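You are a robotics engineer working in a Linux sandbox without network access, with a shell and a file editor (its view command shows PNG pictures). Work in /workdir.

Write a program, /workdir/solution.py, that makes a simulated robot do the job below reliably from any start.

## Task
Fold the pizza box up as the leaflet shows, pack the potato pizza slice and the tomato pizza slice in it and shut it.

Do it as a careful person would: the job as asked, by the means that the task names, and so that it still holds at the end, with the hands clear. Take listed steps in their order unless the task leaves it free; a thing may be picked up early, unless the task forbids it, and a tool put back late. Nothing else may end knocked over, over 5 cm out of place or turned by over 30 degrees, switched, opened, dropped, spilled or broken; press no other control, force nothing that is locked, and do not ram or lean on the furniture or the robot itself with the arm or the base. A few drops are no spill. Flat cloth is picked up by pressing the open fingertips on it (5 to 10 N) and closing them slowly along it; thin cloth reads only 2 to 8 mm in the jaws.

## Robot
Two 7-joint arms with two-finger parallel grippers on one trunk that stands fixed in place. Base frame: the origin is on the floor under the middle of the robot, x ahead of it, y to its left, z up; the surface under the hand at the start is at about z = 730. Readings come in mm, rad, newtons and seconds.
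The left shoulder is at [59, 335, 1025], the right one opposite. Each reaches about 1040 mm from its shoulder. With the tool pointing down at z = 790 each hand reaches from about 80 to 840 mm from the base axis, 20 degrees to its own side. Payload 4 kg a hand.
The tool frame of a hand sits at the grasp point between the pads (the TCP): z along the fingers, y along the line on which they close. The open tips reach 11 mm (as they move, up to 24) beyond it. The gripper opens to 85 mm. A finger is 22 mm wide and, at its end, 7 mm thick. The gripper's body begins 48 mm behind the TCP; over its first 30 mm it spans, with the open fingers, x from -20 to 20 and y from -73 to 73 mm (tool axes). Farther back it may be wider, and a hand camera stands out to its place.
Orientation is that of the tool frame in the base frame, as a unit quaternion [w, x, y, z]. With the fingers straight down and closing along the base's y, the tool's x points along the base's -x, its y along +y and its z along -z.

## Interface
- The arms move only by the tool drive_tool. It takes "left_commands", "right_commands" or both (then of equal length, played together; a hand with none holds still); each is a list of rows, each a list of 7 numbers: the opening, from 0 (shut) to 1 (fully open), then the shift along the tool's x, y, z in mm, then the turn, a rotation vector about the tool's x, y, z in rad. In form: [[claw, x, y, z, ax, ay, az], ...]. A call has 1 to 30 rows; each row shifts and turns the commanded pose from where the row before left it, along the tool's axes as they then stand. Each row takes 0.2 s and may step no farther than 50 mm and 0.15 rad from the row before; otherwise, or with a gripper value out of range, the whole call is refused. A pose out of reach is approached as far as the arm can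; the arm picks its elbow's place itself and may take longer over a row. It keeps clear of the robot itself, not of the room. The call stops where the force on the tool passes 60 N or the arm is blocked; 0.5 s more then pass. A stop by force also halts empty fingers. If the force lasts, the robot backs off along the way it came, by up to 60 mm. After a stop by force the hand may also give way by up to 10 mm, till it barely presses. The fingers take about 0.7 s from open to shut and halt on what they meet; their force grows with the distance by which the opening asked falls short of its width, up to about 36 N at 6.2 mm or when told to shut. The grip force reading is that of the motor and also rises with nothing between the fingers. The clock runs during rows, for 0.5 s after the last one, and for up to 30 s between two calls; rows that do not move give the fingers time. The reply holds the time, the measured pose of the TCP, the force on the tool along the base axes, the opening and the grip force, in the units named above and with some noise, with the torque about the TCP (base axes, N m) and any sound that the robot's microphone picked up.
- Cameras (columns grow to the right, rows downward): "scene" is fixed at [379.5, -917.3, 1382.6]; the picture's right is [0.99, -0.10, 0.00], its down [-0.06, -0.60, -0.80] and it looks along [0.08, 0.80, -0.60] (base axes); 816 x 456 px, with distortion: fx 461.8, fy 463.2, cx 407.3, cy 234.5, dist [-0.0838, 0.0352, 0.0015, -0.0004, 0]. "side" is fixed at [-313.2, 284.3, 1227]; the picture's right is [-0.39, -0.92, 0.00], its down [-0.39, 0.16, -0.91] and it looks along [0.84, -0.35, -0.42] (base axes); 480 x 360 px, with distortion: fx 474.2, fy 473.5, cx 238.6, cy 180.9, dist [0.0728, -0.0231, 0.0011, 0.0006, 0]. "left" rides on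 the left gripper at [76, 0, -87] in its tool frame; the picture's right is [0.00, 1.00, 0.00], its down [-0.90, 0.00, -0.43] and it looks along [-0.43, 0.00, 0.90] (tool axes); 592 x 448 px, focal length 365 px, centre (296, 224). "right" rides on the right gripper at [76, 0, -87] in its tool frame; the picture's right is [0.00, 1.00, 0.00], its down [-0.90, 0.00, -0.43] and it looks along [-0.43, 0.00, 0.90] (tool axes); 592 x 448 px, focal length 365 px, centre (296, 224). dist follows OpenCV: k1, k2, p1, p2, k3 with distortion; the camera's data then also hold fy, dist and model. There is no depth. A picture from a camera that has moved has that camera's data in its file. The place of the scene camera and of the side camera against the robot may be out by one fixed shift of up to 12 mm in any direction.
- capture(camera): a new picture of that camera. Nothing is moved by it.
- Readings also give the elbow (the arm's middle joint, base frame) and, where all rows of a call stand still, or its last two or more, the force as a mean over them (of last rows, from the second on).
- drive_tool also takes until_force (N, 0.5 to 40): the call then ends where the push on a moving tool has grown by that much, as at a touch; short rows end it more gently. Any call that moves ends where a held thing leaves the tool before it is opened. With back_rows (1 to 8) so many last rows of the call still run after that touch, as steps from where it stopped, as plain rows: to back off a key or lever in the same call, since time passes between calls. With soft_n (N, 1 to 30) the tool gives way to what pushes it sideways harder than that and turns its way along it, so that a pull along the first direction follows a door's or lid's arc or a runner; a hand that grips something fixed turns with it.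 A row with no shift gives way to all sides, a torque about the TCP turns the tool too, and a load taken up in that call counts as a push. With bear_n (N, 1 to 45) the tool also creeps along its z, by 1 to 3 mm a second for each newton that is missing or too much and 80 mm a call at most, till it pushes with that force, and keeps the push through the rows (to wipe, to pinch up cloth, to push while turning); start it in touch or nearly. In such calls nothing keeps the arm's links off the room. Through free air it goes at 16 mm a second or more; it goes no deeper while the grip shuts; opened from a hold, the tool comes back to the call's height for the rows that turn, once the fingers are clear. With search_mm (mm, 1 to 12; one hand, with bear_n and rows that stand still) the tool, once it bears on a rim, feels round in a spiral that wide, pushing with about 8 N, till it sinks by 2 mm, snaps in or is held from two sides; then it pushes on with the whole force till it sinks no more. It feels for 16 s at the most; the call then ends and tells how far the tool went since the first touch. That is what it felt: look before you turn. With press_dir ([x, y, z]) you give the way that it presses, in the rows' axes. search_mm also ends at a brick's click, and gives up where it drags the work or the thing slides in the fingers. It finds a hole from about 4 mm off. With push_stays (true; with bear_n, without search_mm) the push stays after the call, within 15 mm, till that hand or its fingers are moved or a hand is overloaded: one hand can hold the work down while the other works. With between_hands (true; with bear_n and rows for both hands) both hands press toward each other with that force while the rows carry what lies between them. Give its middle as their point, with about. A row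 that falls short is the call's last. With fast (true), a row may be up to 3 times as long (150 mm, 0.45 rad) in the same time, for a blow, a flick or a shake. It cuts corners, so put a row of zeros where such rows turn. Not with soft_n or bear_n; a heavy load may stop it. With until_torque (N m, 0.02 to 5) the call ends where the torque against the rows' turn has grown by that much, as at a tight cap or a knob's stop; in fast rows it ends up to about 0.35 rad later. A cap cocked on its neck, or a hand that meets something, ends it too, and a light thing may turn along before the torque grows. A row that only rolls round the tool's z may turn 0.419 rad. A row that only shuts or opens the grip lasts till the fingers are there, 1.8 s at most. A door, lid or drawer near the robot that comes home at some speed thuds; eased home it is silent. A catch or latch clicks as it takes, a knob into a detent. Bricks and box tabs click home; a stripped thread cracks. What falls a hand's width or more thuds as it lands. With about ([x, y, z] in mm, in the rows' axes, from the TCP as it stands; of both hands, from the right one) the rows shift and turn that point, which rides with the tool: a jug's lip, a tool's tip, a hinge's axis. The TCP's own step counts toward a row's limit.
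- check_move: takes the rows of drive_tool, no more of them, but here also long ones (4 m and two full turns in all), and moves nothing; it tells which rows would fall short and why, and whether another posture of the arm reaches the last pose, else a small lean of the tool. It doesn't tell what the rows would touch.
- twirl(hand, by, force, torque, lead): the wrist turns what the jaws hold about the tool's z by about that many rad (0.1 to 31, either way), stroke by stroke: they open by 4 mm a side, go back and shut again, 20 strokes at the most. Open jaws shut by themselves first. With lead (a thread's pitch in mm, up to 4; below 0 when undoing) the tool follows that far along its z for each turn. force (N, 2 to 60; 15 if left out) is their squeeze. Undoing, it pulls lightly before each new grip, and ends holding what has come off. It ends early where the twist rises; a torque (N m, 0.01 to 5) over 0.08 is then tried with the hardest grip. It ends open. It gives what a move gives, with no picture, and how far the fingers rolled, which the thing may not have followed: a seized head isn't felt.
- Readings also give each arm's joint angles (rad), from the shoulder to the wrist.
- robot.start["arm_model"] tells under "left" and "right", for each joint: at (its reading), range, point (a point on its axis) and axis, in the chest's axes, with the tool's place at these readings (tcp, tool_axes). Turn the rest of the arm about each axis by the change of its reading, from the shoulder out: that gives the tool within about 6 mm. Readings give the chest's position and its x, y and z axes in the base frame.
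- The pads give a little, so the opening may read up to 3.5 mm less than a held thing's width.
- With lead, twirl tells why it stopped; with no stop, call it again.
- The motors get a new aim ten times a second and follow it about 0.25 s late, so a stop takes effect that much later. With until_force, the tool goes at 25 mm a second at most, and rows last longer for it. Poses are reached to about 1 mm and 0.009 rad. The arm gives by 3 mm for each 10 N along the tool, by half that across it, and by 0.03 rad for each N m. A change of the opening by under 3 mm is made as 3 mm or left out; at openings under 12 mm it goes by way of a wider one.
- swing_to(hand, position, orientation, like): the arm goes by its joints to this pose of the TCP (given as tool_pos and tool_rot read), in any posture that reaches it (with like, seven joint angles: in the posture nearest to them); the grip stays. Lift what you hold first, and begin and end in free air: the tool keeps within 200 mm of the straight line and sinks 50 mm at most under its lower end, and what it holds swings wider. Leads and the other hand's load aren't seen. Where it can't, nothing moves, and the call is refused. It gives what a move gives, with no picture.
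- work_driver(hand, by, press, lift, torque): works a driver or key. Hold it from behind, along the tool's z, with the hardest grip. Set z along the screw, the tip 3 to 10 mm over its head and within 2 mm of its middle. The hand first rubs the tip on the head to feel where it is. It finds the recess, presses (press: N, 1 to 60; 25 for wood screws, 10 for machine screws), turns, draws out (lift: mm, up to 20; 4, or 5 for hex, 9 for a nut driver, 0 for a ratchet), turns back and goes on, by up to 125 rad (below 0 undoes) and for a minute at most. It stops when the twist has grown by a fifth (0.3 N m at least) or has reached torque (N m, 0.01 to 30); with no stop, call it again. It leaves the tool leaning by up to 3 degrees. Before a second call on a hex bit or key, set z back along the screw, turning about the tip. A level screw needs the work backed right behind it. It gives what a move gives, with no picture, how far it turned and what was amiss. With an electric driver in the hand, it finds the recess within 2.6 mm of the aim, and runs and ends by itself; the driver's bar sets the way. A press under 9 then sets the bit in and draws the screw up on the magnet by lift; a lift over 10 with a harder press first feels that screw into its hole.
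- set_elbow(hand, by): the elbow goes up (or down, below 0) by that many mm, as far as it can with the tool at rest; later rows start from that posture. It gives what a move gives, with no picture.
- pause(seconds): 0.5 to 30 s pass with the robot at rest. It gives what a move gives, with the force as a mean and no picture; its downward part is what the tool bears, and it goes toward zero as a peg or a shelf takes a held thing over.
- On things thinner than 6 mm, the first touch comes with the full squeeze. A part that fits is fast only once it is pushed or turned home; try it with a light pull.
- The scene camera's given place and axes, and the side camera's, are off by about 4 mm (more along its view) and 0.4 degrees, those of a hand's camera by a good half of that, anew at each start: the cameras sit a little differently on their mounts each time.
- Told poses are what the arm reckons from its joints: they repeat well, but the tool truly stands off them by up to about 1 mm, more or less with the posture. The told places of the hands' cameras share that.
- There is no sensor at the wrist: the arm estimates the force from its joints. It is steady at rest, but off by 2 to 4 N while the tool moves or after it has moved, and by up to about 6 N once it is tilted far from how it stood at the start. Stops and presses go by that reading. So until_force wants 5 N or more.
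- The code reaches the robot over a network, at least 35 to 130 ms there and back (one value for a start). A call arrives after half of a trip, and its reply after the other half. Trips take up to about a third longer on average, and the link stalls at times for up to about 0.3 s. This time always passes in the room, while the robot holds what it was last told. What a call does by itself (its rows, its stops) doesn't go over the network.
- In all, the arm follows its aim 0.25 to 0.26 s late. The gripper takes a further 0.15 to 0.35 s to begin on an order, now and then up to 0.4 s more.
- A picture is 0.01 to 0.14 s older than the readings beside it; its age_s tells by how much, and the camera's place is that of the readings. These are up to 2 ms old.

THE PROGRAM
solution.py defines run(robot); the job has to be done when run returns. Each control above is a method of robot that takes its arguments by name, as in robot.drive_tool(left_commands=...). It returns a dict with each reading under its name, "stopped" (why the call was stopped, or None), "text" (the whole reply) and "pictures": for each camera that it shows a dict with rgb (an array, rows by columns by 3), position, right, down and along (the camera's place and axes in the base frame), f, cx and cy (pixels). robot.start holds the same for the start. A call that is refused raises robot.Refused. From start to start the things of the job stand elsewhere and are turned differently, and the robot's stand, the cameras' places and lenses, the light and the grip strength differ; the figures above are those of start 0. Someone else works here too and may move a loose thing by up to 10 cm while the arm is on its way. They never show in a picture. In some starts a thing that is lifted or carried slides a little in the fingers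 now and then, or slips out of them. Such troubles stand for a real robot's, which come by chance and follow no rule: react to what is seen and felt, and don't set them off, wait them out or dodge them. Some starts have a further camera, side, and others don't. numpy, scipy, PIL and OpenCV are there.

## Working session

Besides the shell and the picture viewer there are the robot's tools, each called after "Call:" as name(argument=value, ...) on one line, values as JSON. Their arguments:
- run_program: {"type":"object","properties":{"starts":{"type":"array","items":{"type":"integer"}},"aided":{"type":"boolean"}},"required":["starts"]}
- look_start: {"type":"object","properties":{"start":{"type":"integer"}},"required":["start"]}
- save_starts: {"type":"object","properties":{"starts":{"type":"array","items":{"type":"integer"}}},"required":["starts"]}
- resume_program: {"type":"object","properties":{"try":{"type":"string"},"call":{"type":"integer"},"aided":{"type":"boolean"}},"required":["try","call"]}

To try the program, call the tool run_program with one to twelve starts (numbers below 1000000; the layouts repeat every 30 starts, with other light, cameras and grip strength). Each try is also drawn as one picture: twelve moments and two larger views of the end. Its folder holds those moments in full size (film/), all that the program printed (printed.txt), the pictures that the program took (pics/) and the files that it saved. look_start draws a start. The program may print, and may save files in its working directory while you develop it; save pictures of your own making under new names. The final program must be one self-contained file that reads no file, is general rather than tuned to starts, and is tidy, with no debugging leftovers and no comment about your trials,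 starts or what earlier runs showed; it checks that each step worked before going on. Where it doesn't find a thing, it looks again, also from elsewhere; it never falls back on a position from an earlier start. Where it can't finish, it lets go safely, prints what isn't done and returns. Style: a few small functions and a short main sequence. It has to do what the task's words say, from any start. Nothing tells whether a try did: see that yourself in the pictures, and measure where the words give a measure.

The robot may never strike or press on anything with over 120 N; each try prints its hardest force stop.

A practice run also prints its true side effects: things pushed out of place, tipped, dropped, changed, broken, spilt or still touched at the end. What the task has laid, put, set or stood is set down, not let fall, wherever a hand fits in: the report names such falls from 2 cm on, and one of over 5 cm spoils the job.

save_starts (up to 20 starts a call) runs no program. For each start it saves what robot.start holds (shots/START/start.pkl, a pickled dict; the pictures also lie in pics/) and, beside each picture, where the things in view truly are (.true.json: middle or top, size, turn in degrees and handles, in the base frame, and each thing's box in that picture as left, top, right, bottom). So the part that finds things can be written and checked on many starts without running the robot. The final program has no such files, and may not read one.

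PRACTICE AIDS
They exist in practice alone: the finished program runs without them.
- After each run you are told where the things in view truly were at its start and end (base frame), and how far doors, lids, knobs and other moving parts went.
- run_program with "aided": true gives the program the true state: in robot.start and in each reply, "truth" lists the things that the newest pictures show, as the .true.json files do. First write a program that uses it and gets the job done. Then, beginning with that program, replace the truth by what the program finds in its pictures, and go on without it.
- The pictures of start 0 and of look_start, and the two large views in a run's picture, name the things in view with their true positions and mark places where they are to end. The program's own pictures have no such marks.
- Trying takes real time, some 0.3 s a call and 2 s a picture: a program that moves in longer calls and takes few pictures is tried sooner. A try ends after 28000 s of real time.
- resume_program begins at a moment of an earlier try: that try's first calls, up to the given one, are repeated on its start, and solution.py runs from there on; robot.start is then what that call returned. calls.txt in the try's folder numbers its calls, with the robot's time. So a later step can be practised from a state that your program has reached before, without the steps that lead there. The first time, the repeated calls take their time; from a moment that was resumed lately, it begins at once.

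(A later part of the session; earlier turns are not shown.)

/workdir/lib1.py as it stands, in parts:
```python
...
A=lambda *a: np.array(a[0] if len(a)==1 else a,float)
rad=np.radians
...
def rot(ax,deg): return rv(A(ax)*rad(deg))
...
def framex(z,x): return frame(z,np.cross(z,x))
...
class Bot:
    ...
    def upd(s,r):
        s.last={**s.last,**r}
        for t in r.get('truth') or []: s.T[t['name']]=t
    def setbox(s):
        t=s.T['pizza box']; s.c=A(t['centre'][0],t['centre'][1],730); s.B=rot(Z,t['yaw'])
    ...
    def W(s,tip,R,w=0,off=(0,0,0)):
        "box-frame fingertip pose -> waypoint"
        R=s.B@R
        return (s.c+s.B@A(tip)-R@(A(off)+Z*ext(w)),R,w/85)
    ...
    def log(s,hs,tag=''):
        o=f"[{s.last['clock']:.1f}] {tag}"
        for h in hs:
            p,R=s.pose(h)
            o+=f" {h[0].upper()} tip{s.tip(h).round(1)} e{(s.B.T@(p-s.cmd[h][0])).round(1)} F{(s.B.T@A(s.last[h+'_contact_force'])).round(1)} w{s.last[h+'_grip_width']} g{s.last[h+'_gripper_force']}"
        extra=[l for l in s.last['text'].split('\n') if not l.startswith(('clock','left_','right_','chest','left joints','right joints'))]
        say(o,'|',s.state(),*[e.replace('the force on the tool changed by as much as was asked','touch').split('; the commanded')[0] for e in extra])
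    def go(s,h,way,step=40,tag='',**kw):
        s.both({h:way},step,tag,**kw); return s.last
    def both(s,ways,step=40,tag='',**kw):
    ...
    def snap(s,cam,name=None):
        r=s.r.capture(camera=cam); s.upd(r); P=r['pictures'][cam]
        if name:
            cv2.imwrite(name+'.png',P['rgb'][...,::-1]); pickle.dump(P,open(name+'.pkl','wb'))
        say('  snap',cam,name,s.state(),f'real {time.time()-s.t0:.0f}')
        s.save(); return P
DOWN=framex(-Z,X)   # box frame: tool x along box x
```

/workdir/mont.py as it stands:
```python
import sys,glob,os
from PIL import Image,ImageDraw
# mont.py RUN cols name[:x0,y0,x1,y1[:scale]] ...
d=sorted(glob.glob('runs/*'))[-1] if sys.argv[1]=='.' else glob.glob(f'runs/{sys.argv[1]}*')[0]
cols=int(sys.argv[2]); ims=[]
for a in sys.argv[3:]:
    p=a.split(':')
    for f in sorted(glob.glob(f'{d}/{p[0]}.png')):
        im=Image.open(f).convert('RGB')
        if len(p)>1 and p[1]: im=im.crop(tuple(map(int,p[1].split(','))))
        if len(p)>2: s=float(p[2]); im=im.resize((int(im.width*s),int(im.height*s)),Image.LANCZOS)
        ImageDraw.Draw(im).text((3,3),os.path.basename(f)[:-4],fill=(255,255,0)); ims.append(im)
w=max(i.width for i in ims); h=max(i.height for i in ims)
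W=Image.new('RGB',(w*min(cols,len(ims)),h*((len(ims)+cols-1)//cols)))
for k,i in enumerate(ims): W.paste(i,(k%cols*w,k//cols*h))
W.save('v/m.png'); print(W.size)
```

View /workdir/shots/8/pics/000_scene.png

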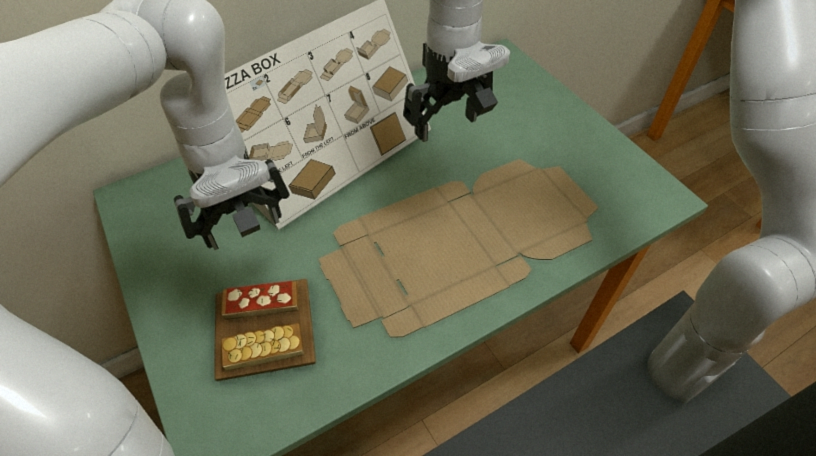

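```bash
cd /workdir && cat runs/010_start8/log.txt | cut -c1-220; sed -n '/^def run/,$p' runs/010_start8/solution.py; echo; sed -n '/^def run/,$p' runs/011_start8/solution.py; cat runs/011_start8/log.txt | cut -c1-220; python3 -c "
import json
for t in json.load(open('shots/8/pics/000_scene.true.json'))['things']: print(t)
"
```

```text
[3.0]  L tip[-0.4 -9.6 11.9] e[-0.4  0.4 -0.1] F[-0.7 -3.6 -0.2] w0.0 R tip[-154.7   10.4    4.1] e[-0.2  0.4  0.1] F[ 1.2 -0.5  0.6] w0.0 |  box=[0. 0. 1.] yaw=177 tilt=0
[4.9]  L tip[-1.  -9.3  3.7] e[-0.9  0.5 16.6] F[  6.  -10.8  29.3] w0.0 R tip[-152.6   10.3   -0. ] e[-0.   0.3  1.5] F[-0.5 -0.1  3.7] w0.0 |  box=[0. 0. 1.] yaw=177 tilt=0
[6.3] load L tip[-2.1 -8.2  3.8] e[ 1.9  1.6 16.6] F[  9.1 -10.1  29.9] w0.0 R tip[-148.8   10.9    0.7] e[-8.7  1.   2.2] F[-13.6   0.3   1.3] w0.0 |  box=[-1.1   1.94  1.  ] yaw=177 tilt=0
[7.7] lift1 R tip[-146.2   11.7   15. ] e[-7.2  1.8  1. ] F[-13.7  -1.3  -0.6] w0.0 |  box=[-1.1   1.94  1.  ] yaw=177 tilt=0 LS=17
[9.8] reseat R tip[-152.5   10.5    0.2] e[0.  0.5 1.2] F[2.4 0.  6.2] w0.0 |  box=[-1.1   1.94  1.  ] yaw=177 tilt=0 LS=2
[11.2] load R tip[-148.6   10.4    1.1] e[-8.6  0.5  2.1] F[-12.2  -1.5   0.9] w0.0 |  box=[-1.1   1.94  1.  ] yaw=177 tilt=0 LS=3
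[12.5] a30 R tip[-142.7   11.2   22.1] e[-9.3  1.3  3.1] F[-13.7  -1.    2.4] w0.0 |  box=[-1.16  2.94  1.  ] yaw=177 tilt=0 LS=28
[13.9] a60 R tip[-124.4   11.2   42.1] e[-8.4  1.2  6.8] F[-10.2   0.7   9.8] w0.0 |  box=[-1.16  2.94  1.  ] yaw=177 tilt=0 LS=60
[14.7] u20 R tip[-125.3   11.2   41.5] e[-7.4  1.3  6.5] F[-9.2  1.3  9.5] w0.0 |  box=[-1.16  2.94  1.  ] yaw=177 tilt=0 LS=58
[16.1] u45 R tip[-142.2   10.5   29.4] e[ 0.4  0.6 -0.6] F[1.  0.1 1.3] w0.0 |  box=[-1.16  2.94  1.  ] yaw=177 tilt=0 LS=28
[18.0] u-4 R tip[-94.   10.4  35. ] e[-0.4  0.4 -0. ] F[0.2 0.2 1. ] w0.0 |  box=[-1.16  2.94  1.  ] yaw=177 tilt=0 LS=28
[20.3] u30 R tip[-127.7   10.7   34.9] e[-0.1  0.7 -0.1] F[ 0.6  0.1 -0.2] w0.0 |  box=[-1.16  2.94  1.  ] yaw=177 tilt=0 LS=28
[22.1] u-14 R tip[-84.6  10.   35.6] e[-1.  -0.   0.6] F[-0.2  0.2  1.3] w0.0 |  box=[-1.16  2.94  1.  ] yaw=177 tilt=0 LS=28
[23.6] u20 R tip[-117.6   10.1   34.9] e[-0.1  0.2 -0.1] F[ 1.7 -0.8  2.1] w0.0 |  box=[-1.16  2.94  1.  ] yaw=177 tilt=0 LS=28
[25.4] u-22 R tip[-76.5  10.5  33.7] e[-1.   0.5  0.7] F[ 0.6 -0.6  1.8] w0.0 |  box=[-2.15  2.89  1.  ] yaw=177 tilt=0 LS=28
[27.1] u20 R tip[-117.4    9.6   35.4] e[ 0.1 -0.3  0.4] F[1.3 0.8 0.4] w0.0 |  box=[-2.15  2.89  1.  ] yaw=177 tilt=0 LS=28
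[29.1] u-30 R tip[-68.3  10.4  31.8] e[-0.7  0.4  0.8] F[-0.1  0.9  1.2] w0.0 |  box=[-2.15  2.89  1.  ] yaw=177 tilt=0 LS=28
[31.0] u20 R tip[-118.    10.4   35.5] e[-0.4  0.4  0.5] F[ 0.8 -0.5  1.9] w0.0 |  box=[-2.15  2.89  1.  ] yaw=177 tilt=0 LS=28
[32.2]  R tip[-118.5   10.5   91.1] e[-0.9  0.5  1.1] F[-0.   2.   0.9] w0.0 |  box=[-2.15  2.89  1.  ] yaw=177 tilt=0 LS=28
  snap scene a-1  box=[-2.15  2.89  1.  ] yaw=177 tilt=0 LS=28 real 71
[35.4]  R tip[154.7  10.1   4.5] e[0.3 0.1 0.5] F[ 1.  -0.5  2.1] w0.0 |  box=[-2.21  3.89  1.  ] yaw=177 tilt=0 LS=28
[36.4]  L tip[-3.1 -6.4  3.9] e[-2.9  3.3 16.7] F[ 2.6 -5.5 26.8] w0.0 R tip[152.7   9.3   0.2] e[ 0.2 -0.7  1.7] F[2.6 0.1 5.7] w0.0 |  box=[-2.21  3.89  1.  ] yaw=177 tilt=0 LS=28
[37.7] load L tip[-3.1 -6.5  4. ] e[-6.7  3.2 16.8] F[-3.1 -3.3 24.2] w0.0 R tip[145.    9.7   0.2] e[ 5.3 -0.3  1.7] F[13.1 -0.3  8.5] w0.0 |  box=[-2.21  3.89  1.  ] yaw=177 tilt=0 LS=28
[39.1] lift1 R tip[138.2  10.1  14.3] e[-0.3  0.1  0.3] F[ 0.8  0.4 -0.2] w0.0 |  box=[-3.21  3.84  1.  ] yaw=177 tilt=0 LS=28
[40.4] reseat R tip[151.9   9.7  -0.1] e[-0.6 -0.3  0.9] F[ 1.1 -0.2  3.7] w0.0 |  box=[-3.21  3.84  1.  ] yaw=177 tilt=0 LS=28
[41.8] load R tip[144.4  10.5   0.2] e[4.8 0.5 1.2] F[10.5  0.2  6.4] w0.0 |  box=[-3.21  3.84  1.  ] yaw=177 tilt=0 LS=28
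[43.1] a30 R tip[131.9  10.   18.8] e[-0.9  0.  -0.2] F[0.6 1.7 0.7] w0.0 |  box=[-3.21  3.84  1.  ] yaw=177 tilt=0 LS=28
[44.7] a60 R tip[114.6   9.7  35.4] e[-0.9 -0.3  0.1] F[0.6 0.9 1.2] w0.0 |  box=[-3.21  3.84  1.  ] yaw=177 tilt=0 LS=28
[45.8] u0 R tip[96.8 10.2 35.7] e[-0.6  0.3  0.7] F[-0.1 -0.5  0.2] w0.0 |  box=[-3.21  3.84  1.  ] yaw=177 tilt=0 LS=28
[47.0] u-20 R tip[76.1 10.1 32.9] e[-1.4  0.1 -0.1] F[ 1.5 -0.   0.9] w0.0 |  box=[-3.21  3.84  1.  ] yaw=177 tilt=0 LS=28
[48.8] u20 R tip[116.6   9.7  35. ] e[-0.8 -0.3 -0. ] F[-0.3  0.5  1.5] w0.0 |  box=[-3.21  3.84  1.  ] yaw=177 tilt=0 LS=28
[49.9]  R tip[116.1  10.3  90.5] e[-1.3  0.4  0.5] F[-0.   0.4  0.4] w0.0 |  box=[-3.21  3.84  1.  ] yaw=177 tilt=0 LS=28
  snap scene a1  box=[-3.21  3.84  1.  ] yaw=177 tilt=0 LS=28 real 116
[55.5]  R tip[116.4  10.3  90.3] e[-1.1  0.3  0.3] F[0.1 0.4 0.5] w0.0 |  box=[-3.21  3.84  1.  ] yaw=177 tilt=0 LS=28
def run(robot):
    b=Bot(robot); b.setbox()
    H=rot(X,30)@DOWN
    for sx in (-1,1):
        P=lambda u,z: b.W((sx*(86.5+11+u),10,z),DOWN)
        if sx==-1:
            b.both({'left':[b.W((0,-10,150),H),b.W((0,-10,12),H)],'right':[b.W((-155,10,150),DOWN),P(57,4)]})
        else:
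            b.go('right',[b.W((-60,70,130),DOWN),b.W((100,70,130),DOWN),P(57,60),P(57,4)])
        b.both({'left':[b.W((0,-10,-13),H)],'right':[P(55,-1.5)]},4)
        b.both({'left':[b.W((4*sx,-10,-13),H)],'right':[P(42,-1.5)]},4,tag='load')
        b.go('right',[P(41,z) for z in (2,6,10,14)],10,tag='lift1')
        b.go('right',[P(57,12),P(57,3),P(55,-1)],10,tag='reseat')
        b.go('right',[P(42,-1)],4,tag='load')
        arc=lambda a,r,dz: P(50*np.cos(rad(a))-r,50*np.sin(rad(a))-dz)
        b.go('right',[arc(a,8,6) for a in (12,18,24,30)],10,tag='a30')
        b.go('right',[arc(a,7,8) for a in (38,46,54,60)],10,tag='a60')
        if sx==-1:
            for u,z in [(20,35),(45,30),(-4,35),(30,35),(-14,35),(20,35),(-22,33),(20,35),(-30,31),(20,35)]:
                b.go('right',[P(u,z)],8,tag=f'u{u}')
        else:
            for u,z in [(0,35),(-20,33),(20,35)]:
                b.go('right',[P(u,z)],8,tag=f'u{u}')
        b.go('right',[P(20,90)])
        b.snap('scene',f'a{sx}')
        if sx==-1: b.cmd['right']=b.cmd['right']
    b.upd(robot.pause(seconds=5)); b.log(['right'])

def run(robot):
    b=Bot(robot); b.setbox()
    H=rot(X,30)@DOWN
    b.both({'left':[b.W((0,-10,150),H),b.W((0,-10,12),H)],'right':[b.W((0,120,150),DOWN),b.W((0,120,6),DOWN)]})
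    b.both({'left':[b.W((0,-13,-14),H)],'right':[b.W((0,120,-0.5),DOWN)]},4)
    b.rel('right',(0,20,0),4,'slide'); b.rel('right',(0,-20,0),4,'slide')
    sx=1
    P=lambda u,z,R=DOWN: b.W((sx*(86.5+11+u),0,z),R)
    b.go('right',[b.W((0,120,40),DOWN),b.W((150,80,40),DOWN),P(57,40),P(57,3)])
    b.go('right',[P(55,0.5)],4)
    b.both({'left':[b.W((6*sx,-13,-14),H)],'right':[P(41,0.5)]},4,tag='load')
    for z in (2,3.5,5,7,10): b.go('right',[P(41,z)],10,tag=f'z{z}')
    b.go('right',[P(60,12),P(60,40)])
    w=80; P0=rot(Y,6)@framex(-Z,-Y); sg=np.sign(P0[0,1])
    Q=lambda u,z: b.W((86.5+u,40,z),P0,w,(0,sg*w/2,0))
    b.go('right',[Q(60,40),Q(56,4)])
    b.go('right',[Q(55,0.5)],4)
    b.go('right',[Q(43,0.5)],4,tag='load')
    for z in (2,3.5,5,7,10,15): b.go('right',[Q(43,z)],10,tag=f'z{z}')
[3.0]  L tip[-0.3 -9.2 11.5] e[-0.4  0.7 -0.6] F[-0.7 -3.7 -0.1] w0.0 g28.1 R tip[  0.1 119.6   6.1] e[ 0.1 -0.4  0.1] F[ 1.4 -0.2  0.8] w0.0 g19.3 |  box=[0. 0. 1.] yaw=177 tilt=0
[5.0]  L tip[ -0.3 -10.4   3.7] e[-0.2  2.2 17.5] F[ 7.1 -8.8 30.4] w0.0 g28.2 R tip[ -0.2 119.9   2.9] e[-0.2 -0.1  3.4] F[2.1 0.9 7.4] w0.0 g26.4 |  box=[0. 0. 1.] yaw=177 tilt=0
[6.5] slide R tip[ -0.4 137.    3. ] e[-0.3 -2.9  3.5] F[ 1.7 -1.6  7.7] w0.0 g26.1 |  box=[0. 0. 1.] yaw=177 tilt=0
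[8.1] slide R tip[ -0.4 122.4   2.9] e[-0.4  2.2  3.4] F[0.7 4.5 7.9] w0.0 g25.8 |  box=[0. 0. 1.] yaw=177 tilt=0
[11.4]  R tip[153.6  -0.1   2.8] e[-0.9 -0.1 -0.2] F[-0.6  0.2  1.9] w0.0 g19.2 |  box=[0. 0. 1.] yaw=177 tilt=0
[12.1]  R tip[151.7  -0.1   1. ] e[-0.8 -0.1  0.5] F[1.  0.3 1.1] w0.0 g19.6 |  box=[0. 0. 1.] yaw=177 tilt=0
[13.5] load L tip[-1.9 -9.8  3.7] e[-7.6  2.7 17.4] F[-1.3 -6.3 25.3] w0.0 g28.3 R tip[145.    1.2   0.9] e[6.2 1.1 0.4] F[12.2 -0.5  3.1] w0.0 g25.2 |  box=[-2.05  0.89  1.  ] yaw=177 tilt=0
[14.2] z2 R tip[145.1   1.2   1. ] e[ 6.2  1.1 -1. ] F[11.9 -0.7  1.4] w0.0 g26.1 |  box=[-2.05  0.89  1.  ] yaw=177 tilt=0
[15.0] z3.5 R tip[144.9   1.2   1.9] e[ 6.   1.1 -1.6] F[11.  -0.6  0.1] w0.0 g25.6 |  box=[-2.05  0.89  1.  ] yaw=177 tilt=0 RS=1.2
[15.8] z5 R tip[144.7   1.5   3.6] e[ 5.8  1.4 -1.4] F[10.9 -0.4 -0.2] w0.0 g25.7 |  box=[-2.05  0.89  1.  ] yaw=177 tilt=0 RS=3.1
[16.5] z7 R tip[144.6   1.4   5.1] e[ 5.7  1.3 -1.9] F[10.8  0.1  0.1] w0.0 g25.7 |  box=[-2.05  0.89  1.  ] yaw=177 tilt=0 RS=4.7
[17.3] z10 R tip[144.    1.4   8.3] e[ 5.1  1.2 -1.7] F[11.   0.6 -0.5] w0.0 g25.8 |  box=[-2.05  0.89  1.  ] yaw=177 tilt=0 RS=8.5
[18.2]  R tip[156.2  -0.5  40.8] e[-1.2 -0.4  0.8] F[ 0.4 -0.2  0.2] w0.0 g19.8 |  box=[-2.05  0.89  1.  ] yaw=177 tilt=0
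[22.1]  R tip[102.2  39.8   8.3] e[-0.5 -0.2  0.1] F[0.8 0.9 1.9] w80.0 g0.1 |  box=[-2.05  0.89  1.  ] yaw=177 tilt=0
[22.9]  R tip[102.1  39.8   5.1] e[ 0.4 -0.2  0.4] F[0.6 0.1 1.8] w80.0 g0.0 |  box=[-2.05  0.89  1.  ] yaw=177 tilt=0
[24.1] load R tip[92.7 39.4  4.6] e[ 2.8 -0.6 -0.4] F[ 6.  -1.3  2.4] w80.7 g2.3 |  box=[-2.05  0.89  1.  ] yaw=177 tilt=0
[24.8] z2 R tip[93.  39.3  5.9] e[ 3.2 -0.7 -0.4] F[ 6.1 -2.2  1.1] w80.3 g2.3 |  box=[-2.05  0.89  1.  ] yaw=177 tilt=0 RS=1.3
[25.6] z3.5 R tip[92.9 39.3  6.6] e[ 3.1 -0.7 -1.2] F[ 6.3 -2.1  0.1] w80.3 g1.9 |  box=[-2.05  0.89  1.  ] yaw=177 tilt=0 RS=2.6
[26.3] z5 R tip[92.9 39.5  7.8] e[ 3.1 -0.5 -1.5] F[ 6.1 -1.8 -0.4] w80.3 g2.6 |  box=[-2.05  0.89  1.  ] yaw=177 tilt=0 RS=3.8
[27.1] z7 R tip[92.6 39.5  9.9] e[ 2.8 -0.5 -1.4] F[ 5.7 -1.1 -0.8] w80.3 g1.8 |  box=[-3.05  0.84  1.  ] yaw=177 tilt=0 RS=5.9
[27.8] z10 R tip[89.3 40.  14.2] e[-0.4 -0.   0. ] F[0.8 0.2 2. ] w80.0 g0.0 |  box=[-3.05  0.84  1.  ] yaw=177 tilt=0
[28.6] z15 R tip[89.7 39.  19.7] e[-0.  -1.   0.5] F[0.4 0.5 0.8] w80.0 g0.0 |  box=[-3.05  0.84  1.  ] yaw=177 tilt=0
{'name': 'pizza box', 'centre': [477.0, -117.0, 731.0], 'size': [173.0, 183.0, 3.0], 'yaw': 177.0, 'tilt': 0, 'foot_top_z': [730.0, 733.0], 'box': [367, 202, 496, 306]}
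{'name': 'potato pizza slice', 'centre': [441.0, 232.0, 754.0], 'size': [52.0, 130.0, 24.0], 'yaw': -17.0, 'tilt': 0, 'foot_top_z': [742.0, 766.0], 'box': [221, 323, 304, 371]}
{'name': 'pizza box inside', 'top': [477.0, -119.0, 733.0], 'size': [146.0, 146.0], 'yaw': 177.0}
{'name': 'tomato pizza slice', 'centre': [526.0, 202.0, 754.0], 'size': [52.0, 130.0, 24.0], 'yaw': -22.0, 'tilt': 0, 'foot_top_z': [742.0, 766.0], 'box': [221, 281, 299, 320]}
{'name': 'small serving board', 'centre': [483.0, 217.0, 736.0], 'size': [165.0, 165.0, 12.0], 'yaw': -19.0, 'tilt': 0, 'foot_top_z': [730.0, 742.0], 'box': [214, 278, 316, 382]}
{'name': 'pizza box inner wall', 'centre': [486.0, 56.0, 731.0], 'handles': [[486.0, 72.0, 731.0]], 'moves': 'turns', 'axis': [1.0, -0.05, 0.0], 'pivot': [484.0, 31.0, 731.0], 'now': 0.0, 'shut_open': [90.0, 0.0], 'box': [318, 249, 379, 328]}
{'name': 'pizza box left side', 'centre': [588.0, -123.0, 731.0], 'moves': 'turns', 'axis': [-0.05, -1.0, 0.0], 'pivot': [563.0, -122.0, 731.0], 'now': 0.0, 'shut_open': [90.0, 0.0], 'box': [358, 187, 447, 235]}
{'name': 'pizza box back wall', 'centre': [471.0, -234.0, 731.0], 'moves': 'turns', 'axis': [-1.0, 0.05, 0.0], 'pivot': [472.0, -209.0, 731.0], 'now': -0.0, 'shut_open': [90.0, 0.0], 'box': [449, 194, 519, 266]}
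{'name': 'pizza box left back ear', 'centre': [582.0, -239.0, 731.0], 'handles': [[571.0, -260.0, 731.0]], 'moves': 'turns', 'axis': [-1.0, 0.05, 0.0], 'pivot': [584.0, -211.0, 731.0], 'now': 0.0, 'shut_open': [90.0, 0.0], 'box': [436, 181, 471, 202]}
{'name': 'pizza box wall top', 'centre': [484.0, 28.0, 731.0], 'moves': 'turns', 'axis': [1.0, -0.05, 0.0], 'pivot': [484.0, 24.0, 731.0], 'now': -0.0, 'shut_open': [90.0, 0.0], 'box': [341, 247, 382, 318]}
{'name': 'pizza box front wall', 'centre': [483.0, 0.0, 731.0], 'moves': 'turns', 'axis': [1.0, -0.05, 0.0], 'pivot': [481.0, -26.0, 731.0], 'now': -0.0, 'shut_open': [90.0, 0.0], 'box': [343, 236, 409, 318]}
{'name': 'pizza box right side', 'centre': [365.0, -111.0, 731.0], 'moves': 'turns', 'axis': [0.05, 1.0, 0.0], 'pivot': [390.0, -113.0, 731.0], 'now': 0.0, 'shut_open': [90.0, 0.0], 'box': [411, 266, 510, 328]}
{'name': 'pizza box left front ear', 'centre': [594.0, -5.0, 731.0], 'handles': [[585.0, 18.0, 731.0]], 'moves': 'turns', 'axis': [1.0, -0.05, 0.0], 'pivot': [593.0, -35.0, 731.0], 'now': -0.0, 'shut_open': [90.0, 0.0], 'box': [333, 219, 368, 246]}
{'name': 'pizza box right back ear', 'centre': [360.0, -228.0, 731.0], 'handles': [[363.0, -249.0, 731.0]], 'moves': 'turns', 'axis': [-1.0, 0.05, 0.0], 'pivot': [360.0, -200.0, 731.0], 'now': 0.0, 'shut_open': [90.0, 0.0], 'box': [496, 255, 532, 286]}
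{'name': 'pizza box lid', 'centre': [465.0, -345.0, 731.0], 'moves': 'turns', 'axis': [-1.0, 0.05, 0.0], 'pivot': [470.0, -259.0, 731.0], 'now': 0.0, 'shut_open': [90.0, 0.0], 'box': [472, 167, 588, 254]}
{'name': 'pizza box right front ear', 'centre': [371.0, 6.0, 731.0], 'handles': [[377.0, 28.0, 731.0]], 'moves': 'turns', 'axis': [1.0, -0.05, 0.0], 'pivot': [369.0, -23.0, 731.0], 'now': -0.0, 'shut_open': [90.0, 0.0], 'box': [381, 306, 423, 338]}
```

```bash
cd /workdir && python3 mont.py 003 3 'leaf[0-5]' && ls v
```

```text
(1776, 896)
a.png
b.png
c.png
m.png
m2.png
r1.png
r2.png
s0.png
scenes0.png
scenes15.png
```

View /workdir/v/m.png

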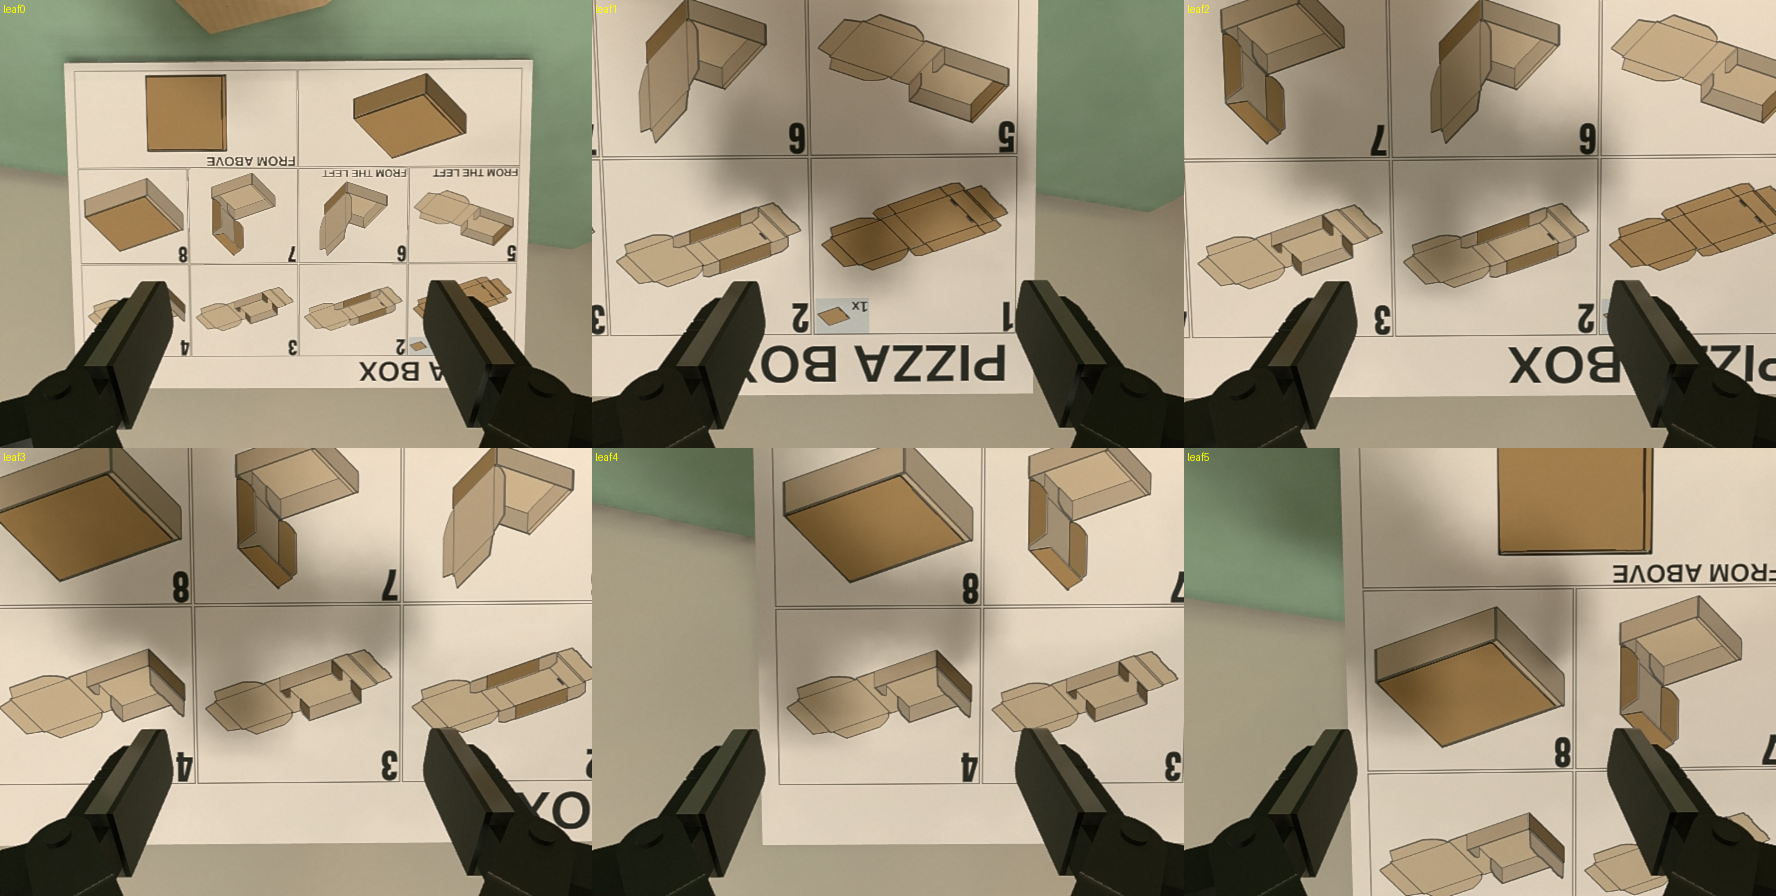

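```bash
cd /workdir && python3 -c "
import pickle
d=pickle.load(open('shots/8/start.pkl','rb'))
import pprint
pprint.pprint(d['arm_model'],width=200)
print([k for k in d])
"
cat > main1.py <<'E'
def side(b,sx,y=35,over=(90,)):
    H=rot(X,30)@DOWN
    V=framex(-Z,-Y)
    def Q(u,z,w=70,lean=5,step=None):
        R=rot(Y,sx*lean)@V; sg=np.sign(R[0,1])*sx
        o=b.W((sx*(86.5+u),y,z),R,w,(0,sg*w/2,0))
        return o if step is None else (*o,step)
    b.both({'left':[b.W((0,-10,100),H),b.W((0,-10,12),H)],'right':[Q(58,100),Q(58,5)]})
    b.both({'left':[b.W((0,-13,-14),H)],'right':[Q(55,-0.5)]},4)
    b.both({'left':[b.W((6*sx,-13,-14),H)],'right':[Q(38,0)]},4,tag='load')
    arc=lambda a,r,dz,**k: Q((50-r)*np.cos(rad(a)),(50-r)*np.sin(rad(a))+dz,**k)
    b.go('right',[arc(a,12,1) for a in (2,4,6,8,10)],10,tag='a10')
    b.go('right',[arc(a,12,1) for a in (13,16,20)],10,tag='a20')
    b.go('right',[arc(a,12,1) for a in (23,26,30)],10,tag='a30')
    b.go('right',[Q(50,16),Q(56,10),Q(56,2)],10,tag='reseat')
    b.go('right',[Q(43,2)],5,tag='load')
    b.go('right',[arc(a,7,-4) for a in (14,20,26,32,38,44,50)],10,tag='a50')
    b.go('right',[Q(22,27),Q(15,25)],10,tag='u15')
    P=lambda a,w,r=20: b.W(A(sx*86.5,y,1.3)+rot(Y,-sx*(a-90))@A(0,0,r),rot(Y,-sx*(a-90))@V,w)
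    b.go('right',[Q(15,25,w,0) for w in (60,50,40,30)],10,tag='w30')
    b.go('right',[P(90,20),P(90,10),P(90,0),P(90,0),P(90,0)],10,tag='pinch')
    b.go('left',[b.W((0,-20,20),H),b.W((0,-120,150),H)])
    for a in over:
        b.go('right',[P(t,0) for t in np.arange(90,a+1,5)],tag=f'over{a}')
        b.go('right',[P(t,0) for t in np.linspace(a,a-30,4)],tag=f'back')
        b.go('right',[P(a-30,40,25)]*4,tag=f'open')
        b.go('right',[P(90,40,25),P(90,0),P(90,0),P(90,0),P(90,0)],tag=f'pinch')
    b.go('right',[P(90,40,25)]*4+[P(90,40,100)],tag=f'open')
def run(robot):
    b=Bot(robot); b.setbox()
    side(b,-1,over=(90,105,120,135))
    b.snap('scene','s')
    b.upd(robot.pause(seconds=10)); b.log(['right'])
E
cat lib1.py main1.py > solution.py
```

```text
{'left': {'at': [-0.14835, 0.57386, -0.74281, 1.51599, 0.40352, 1.20969, 2.48308],
          'axis': [[0.0, 0.0, -1.0], [-0.1477, 0.989, 0.0], [0.537, 0.0802, 0.8398], [0.453, 0.8124, -0.3673], [0.74, -0.5724, -0.3533], [0.6118, 0.791, 0.0], [0.0001, 0.0, -1.0]],
          'point': [[60.0, 330.0, -128.4], [59.2, 335.3, 0.0], [171.2, 358.5, 176.7], [281.3, 370.2, 355.7], [432.7, 245.7, 284.4], [510.9, 184.9, 247.0], [510.8, 184.8, 79.5]],
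          'range': [[-3.05433, 3.05433], [-2.19911, 2.19911], [-3.05433, 3.05433], [0.03491, 2.53073], [-3.05433, 3.05433], [-2.04204, 2.04204], [-3.05433, 3.05433]],
          'slides': [False, False, False, False, False, False, False],
          'tcp': [510.9, 184.8, -62.5],
          'tool_axes': [[-1.0, -0.0001, -0.0001], [-0.0001, 1.0, 0.0], [0.0001, 0.0, -1.0]]},
 'right': {'at': [-0.11589, 0.58678, -0.78959, 1.40202, 0.41556, 1.32244, 2.44852],
           'axis': [[0.0, 0.0, 1.0], [0.1156, 0.9933, 0.0], [-0.55, 0.064, -0.8327], [-0.5059, 0.7678, 0.3931], [-0.7475, -0.6176, 0.2445], [-0.6366, 0.7712, 0.0018], [0.0001, -0.0022, 1.0]],
           'point': [[60.0, -330.0, -128.4], [59.4, -335.3, 0.0], [174.4, -355.1, 175.2], [286.8, -363.7, 352.9], [439.4, -230.1, 304.4], [518.5, -164.5, 278.5], [518.3, -164.0, 111.1]],
           'range': [[-3.05433, 3.05433], [-2.19911, 2.19911], [-3.05433, 3.05433], [0.03491, 2.53073], [-3.05433, 3.05433], [-2.04204, 2.04204], [-3.05433, 3.05433]],
           'slides': [False, False, False, False, False, False, False],
           'tcp': [518.3, -163.7, -31.0],
           'tool_axes': [[-1.0, 0.0029, 0.0001], [0.0029, 1.0, 0.0022], [-0.0001, 0.0022, -1.0]]}}
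['stopped', 'text', 'clock', 'left_tool_pos', 'left_tool_rot', 'left_contact_force', 'left_moment', 'left_grip_width', 'left_gripper_force', 'left_joint angles', 'left_elbow', 'right_tool_pos', 'right_tool_rot', 'right_contact_force', 'right_moment', 'right_grip_width', 'right_gripper_force', 'right_joint angles', 'right_elbow', 'chest position', 'chest axes', 'pictures', 'arm_model']
```

Call:
run_program(starts=[8], aided=true)

```text
start 8: the program ran to its end; ended at 65 s after 32 calls; force stops 0; side effects: none; picture: runs/013_start8/film.png
truly, at the start (base frame, mm): pizza box middle [477.0, -117.0, 731.0], turned 177.0 degrees; potato pizza slice middle [441.0, 232.0, 754.0], turned -17.0 degrees; pizza box inside top [477.0, -119.0, 733.0], turned 177.0 degrees; tomato pizza slice middle [526.0, 202.0, 754.0], turned -22.0 degrees; small serving board middle [483.0, 217.0, 736.0], turned -19.0 degrees; pizza box inner wall middle [486.0, 56.0, 731.0], turned to 0.0 degrees (shut 90.0, open 0.0); pizza box left side middle [588.0, -123.0, 731.0], turned to 0.0 degrees (shut 90.0, open 0.0); pizza box back wall middle [471.0, -234.0, 731.0], turned to -0.0 degrees (shut 90.0, open 0.0); pizza box left back ear middle [582.0, -239.0, 731.0], turned to 0.0 degrees (shut 90.0, open 0.0); pizza box wall top middle [484.0, 28.0, 731.0], turned to -0.0 degrees (shut 90.0, open 0.0); pizza box front wall middle [483.0, 0.0, 731.0], turned to -0.0 degrees (shut 90.0, open 0.0); pizza box right side middle [365.0, -111.0, 731.0], turned to 0.0 degrees (shut 90.0, open 0.0); pizza box left front ear middle [594.0, -5.0, 731.0], turned to -0.0 degrees (shut 90.0, open 0.0); pizza box right back ear middle [360.0, -228.0, 731.0], turned to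 0.0 degrees (shut 90.0, open 0.0); pizza box lid middle [465.0, -345.0, 731.0], turned to 0.0 degrees (shut 90.0, open 0.0); pizza box right front ear middle [371.0, 6.0, 731.0], turned to -0.0 degrees (shut 90.0, open 0.0)
truly, at the end (base frame, mm): pizza box middle [475.0, -119.0, 732.0], turned 177.0 degrees; potato pizza slice middle [441.0, 232.0, 754.0], turned -17.0 degrees; pizza box inside top [475.0, -120.0, 733.0], turned 177.0 degrees; tomato pizza slice middle [526.0, 202.0, 754.0], turned -22.0 degrees; pizza box left side middle [570.0, -123.0, 755.0], turned to 70.8 degrees (shut 90.0, open 0.0); pizza box left back ear middle [565.0, -239.0, 755.0], turned to -0.5 degrees (shut 90.0, open 0.0); pizza box wall top middle [482.0, 26.0, 732.0], turned to 0.0 degrees (shut 90.0, open 0.0); pizza box front wall middle [481.0, -2.0, 732.0], turned to 0.0 degrees (shut 90.0, open 0.0); pizza box back wall middle [470.0, -235.0, 732.0], turned to -0.1 degrees (shut 90.0, open 0.0); pizza box left front ear middle [576.0, -6.0, 755.0], turned to -0.4 degrees (shut 90.0, open 0.0); pizza box inner wall middle [484.0, 54.0, 732.0], turned to 0.0 degrees (shut 90.0, open 0.0); pizza box right front ear middle [370.0, 4.0, 732.0], turned to 0.0 degrees (shut 90.0, open 0.0); pizza box left lid wing middle [566.0, -355.0, 732.0], turned to 0.1 degrees (shut 90.0, open 0.0); pizza box right side middle [364.0, -113.0, 732.0], turned to 0.2 degrees (shut 90.0, open 0.0); pizza box lid middle [464.0, -347.0, 731.0], turned to 0.0 degrees (shut 90.0, open 0.0); pizza box right back ear middle [358.0, -229.0, 732.0], turned to 0.2 degrees (shut 90.0, open 0.0)
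truly, parts that move: pizza box inner wall turns from 90 (shut) to 0 (open) degrees: 0 at the start, 0 to 0 on the way, 0 at the end; pizza box left side turns from 90 (shut) to 0 (open) degrees: 0 at the start, 0 to 134.7 on the way, 70.8 at the end; pizza box back wall turns from 90 (shut) to 0 (open) degrees: -0 at the start, -0.1 to 0.3 on the way, -0.1 at the end; pizza box left back ear turns from 90 (shut) to 0 (open) degrees: 0 at the start, -0.5 to 0.1 on the way, -0.5 at the end; pizza box wall top turns from 90 (shut) to 0 (open) degrees: -0 at the start, -0 to -0 on the way, 0 at the end; pizza box front wall turns from 90 (shut) to 0 (open) degrees: -0 at the start, -0 to 0.2 on the way, 0 at the end; pizza box right side turns from 90 (shut) to 0 (open) degrees: 0 at the start, 0 to 0.2 on the way, 0.2 at the end; pizza box left front ear turns from 90 (shut) to 0 (open) degrees: -0 at the start, -0.4 to -0 on the way, -0.4 at the end
```

```bash
cd /workdir && cat $(ls -d runs/* | tail -1)/log.txt | cut -c1-240
```

```text
[3.6]  L tip[-0.2 -9.9 11.9] e[-0.2  0.1 -0.1] F[-0.7 -3.5  0. ] w0.0 g28.1 R tip[-109.6   34.8    9. ] e[ 0.  -0.3  0.7] F[0.4 0.3 1.5] w70.6 g0.1 |  box=[0. 0. 1.] yaw=177 tilt=0
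[5.5]  L tip[  0.2 -10.3   3.8] e[ 0.3  2.4 17.6] F[ 7.8 -9.  30.7] w0.0 g28.2 R tip[-106.3   35.5    3.6] e[0.4 0.4 0.8] F[-0.9  0.9  3.2] w70.6 g0.7 |  box=[0. 0. 1.] yaw=177 tilt=0
[7.1] load L tip[-1.2 -9.5  3.7] e[ 4.7  3.2 17.5] F[12.3 -8.7 31.3] w0.0 g28.4 R tip[-101.    35.6    7.5] e[-10.9   0.6   3.6] F[-15.   -0.3   1.4] w72.9 g8.6 |  box=[-2.05  0.89  1.  ] yaw=177 tilt=0 LS=5.7
[8.7] a10 R tip[-99.2  35.7  15. ] e[-9.7  0.7  3.6] F[-14.6  -0.6  -0.3] w72.5 g8.1 |  box=[-1.05  0.95  1.  ] yaw=177 tilt=0 LS=14.3
[9.8] a20 R tip[-97.1  36.2  21.9] e[-9.3  1.2  4.1] F[-14.2   0.2   1. ] w72.5 g7.5 |  box=[-1.05  0.95  1.  ] yaw=177 tilt=0 LS=22.5
[11.0] a30 R tip[-93.8  36.2  27.7] e[-8.8  1.2  3.9] F[-13.    0.4   2.2] w72.5 g7.5 |  box=[-1.05  0.95  1.  ] yaw=177 tilt=0 LS=30.4
[12.5] reseat R tip[-107.4   35.9    5.6] e[0.3 0.9 0.3] F[1.3 0.2 1.5] w70.6 g0.0 |  box=[-2.1   1.89  1.  ] yaw=177 tilt=0 LS=10.7
[13.8] load R tip[-100.6   34.5    8.9] e[-5.6 -0.5  3.3] F[-8.3 -1.5  1.9] w71.8 g4.7 |  box=[-2.1   1.89  1.  ] yaw=177 tilt=0 LS=14.9
[15.7] a50 R tip[-84.6  34.4  35.6] e[-5.1 -0.6  3.1] F[-6.1 -1.   3.2] w71.8 g3.8 |  box=[-2.1   1.89  1.  ] yaw=177 tilt=0 LS=51.3
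[16.7] u15 R tip[-71.2  35.   32.4] e[-4.2 -0.   3.9] F[-4.7 -0.   3. ] w71.4 g4.3 |  box=[-2.1   1.89  1.  ] yaw=177 tilt=0 LS=69.1
[18.0] w30 R tip[-88.5  35.   27.4] e[-1.8 -0.1  2.4] F[-2.8  0.7  2.8] w30.8 g1.4 |  box=[-2.1   1.89  1.  ] yaw=177 tilt=0 LS=73.8
[20.3] pinch R tip[-89.   34.9  24.4] e[-2.4 -0.   3.2] F[-3.2  0.5  3.4] w2.7 g31.0 |  box=[-3.1   1.84  1.  ] yaw=177 tilt=0 LS=90.2
[22.0]  L tip[   0.5 -119.7  149.7] e[ 0.6  0.3 -0.3] F[-0.7 -1.6 -1.9] w0.0 g28.6 |  box=[-1.1   1.94  1.  ] yaw=177 tilt=0 LS=89.6
[22.8] over90 R tip[-87.4  34.6  24.6] e[-0.9 -0.4  3.4] F[0.2 0.  7.3] w2.7 g30.8 |  box=[-0.1  2.   2. ] yaw=177 tilt=0 LS=89.6
[24.8] back R tip[-97.4  35.4  21.5] e[-0.9  0.3  3. ] F[ 1.3 -0.2  5.2] w2.7 g31.4 |  box=[0.84 3.05 1.  ] yaw=177 tilt=0 LS=59.8
[26.2] open R tip[-99.4  35.   22.9] e[-0.4 -0.  -0.1] F[ 2.2 -0.7  0.7] w40.2 g0.0 |  box=[0.84 3.05 1.  ] yaw=177 tilt=0 LS=49.1
[28.5] pinch R tip[-86.3  34.   27.9] e[ 0.  -1.   6.9] F[ 3.7  1.  13.3] w11.3 g35.3 |  box=[20.97  1.1   1.  ] yaw=177 tilt=0 LS=59.4
[29.8] over105 R tip[-82.2  33.3  32.6] e[-0.8 -1.5 12.3] F[ 2.8  2.3 22.6] w11.3 g35.7 |  box=[16.03 -0.16  1.  ] yaw=177 tilt=0 LS=75.5
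[31.8] back R tip[-90.5  33.2  28. ] e[ 0.9 -1.8  7.6] F[ 3.4  0.5 14.2] w7.4 g35.8 |  box=[16.03 -0.16  1.  ] yaw=177 tilt=0 LS=57.1
[33.1] open R tip[-93.5  35.   25.8] e[-0.5 -0.   0.3] F[ 0.2 -0.3  0.6] w40.2 g0.1 |  box=[15.98  0.84  1.  ] yaw=177 tilt=0 LS=49.1
[34.9] pinch R tip[-86.3  34.4  28.1] e[-0.  -0.6  7.1] F[ 3.7  1.3 13.6] w11.3 g35.5 |  box=[20.02  0.05  1.  ] yaw=177 tilt=0 LS=60.4
[37.6] over120 R tip[-75.5  33.9  28.5] e[ 1.3 -0.8  9.9] F[ 8.4  1.1 22.2] w3.1 g30.3 |  box=[-4.94 -1.26  1.  ] yaw=176 tilt=0 LS=120.6
[40.5] back R tip[-90.7  33.9  33. ] e[-3.9 -1.1 11.8] F[ 0.6  0.4 19.7] w2.7 g30.6 |  box=[-4.99 -0.26  1.  ] yaw=177 tilt=0 LS=90.6
[41.9] open R tip[-87.3  35.4  26.5] e[-0.8  0.5  0.2] F[-0.5  0.7  1.4] w40.2 g0.1 |  box=[3.   0.16 1.  ] yaw=177 tilt=0 LS=63.6
[43.4] pinch R tip[-86.3  34.2  23.6] e[ 0.2 -0.8  2.4] F[0.8 1.  6.1] w2.7 g30.5 |  box=[ 0.05 -1.    1.  ] yaw=177 tilt=0 LS=89.9
[46.8] over135 R tip[-72.7  34.2  18.1] e[-0.2 -0.6  2.7] F[ 2.7 -1.2  8.7] w2.7 g30.4 |  box=[-1.94 -1.1   1.  ] yaw=177 tilt=0 LS=134.7
[49.8] back R tip[-81.5  35.1  24.3] e[-0.1 -0.2  3.8] F[1.4 0.3 8. ] w2.7 g30.8 |  box=[-1.   -0.05  2.  ] yaw=177 tilt=0 LS=105.1 LBE=-0.5
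[51.1] open R tip[-80.7  35.7  25.3] e[-0.7  0.6 -0.2] F[ 0.2 -0.7 -0.1] w40.2 g0.1 |  box=[5.94 1.31 2.  ] yaw=177 tilt=0 LS=74.4 LBE=-0.5
[53.0] pinch R tip[-87.4  34.2  22.5] e[-0.9 -0.8  1.3] F[-0.1  0.6  3.9] w2.7 g30.7 |  box=[-1.05  0.95  1.  ] yaw=177 tilt=0 LS=89.9 LBE=-0.5
[54.7] open R tip[-87.   35.6 101.8] e[-0.5  0.6  0.5] F[-0.1  0.1 -0.1] w40.2 g0.0 |  box=[1.89 2.1  2.  ] yaw=177 tilt=0 LS=70.8 LBE=-0.5
  snap scene s  box=[1.89 2.1  2.  ] yaw=177 tilt=0 LS=70.8 LBE=-0.5 real 167
[65.4]  R tip[-87.   35.5 101.3] e[-0.5  0.4  0. ] F[ 0.2 -0.1  0.4] w40.2 g0.0 |  box=[1.89 2.1  2.  ] yaw=177 tilt=0 LS=70.8 LBE=-0.5
```

```bash
cd /workdir && cut -c1-150 runs/013_start8/calls.txt; ls runs/013_start8 runs/013_start8/film
```

```text
1 3.6 s drive_tool
2 5.5 s drive_tool
3 7.1 s drive_tool
4 8.7 s drive_tool
5 9.8 s drive_tool
6 11.0 s drive_tool
7 12.5 s drive_tool
8 13.8 s drive_tool
9 15.7 s drive_tool
10 16.7 s drive_tool
11 18.0 s drive_tool
12 20.3 s drive_tool
13 22.0 s drive_tool
14 22.8 s drive_tool
15 24.8 s drive_tool
16 26.2 s drive_tool
17 28.5 s drive_tool
18 29.8 s drive_tool
19 31.8 s drive_tool
20 33.1 s drive_tool
21 34.9 s drive_tool
22 37.6 s drive_tool
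23 40.5 s drive_tool
24 41.9 s drive_tool
25 43.4 s drive_tool
26 46.8 s drive_tool
27 49.8 s drive_tool
28 51.1 s drive_tool
29 53.0 s drive_tool
30 54.7 s drive_tool
31 54.8 s capture
32 65.4 s pause
runs/013_start8:
calls.txt
film
film.png
log.txt
pics
printed.txt
s.pkl
s.png
solution.py
state.pkl

runs/013_start8/film:
00_0s.png
01_6s.png
02_11s.png
03_17s.png
04_22s.png
05_28s.png
06_40s.png
07_47s.png
08_53s.png
09_55s.png
10_65s.png
11_65s.png
```

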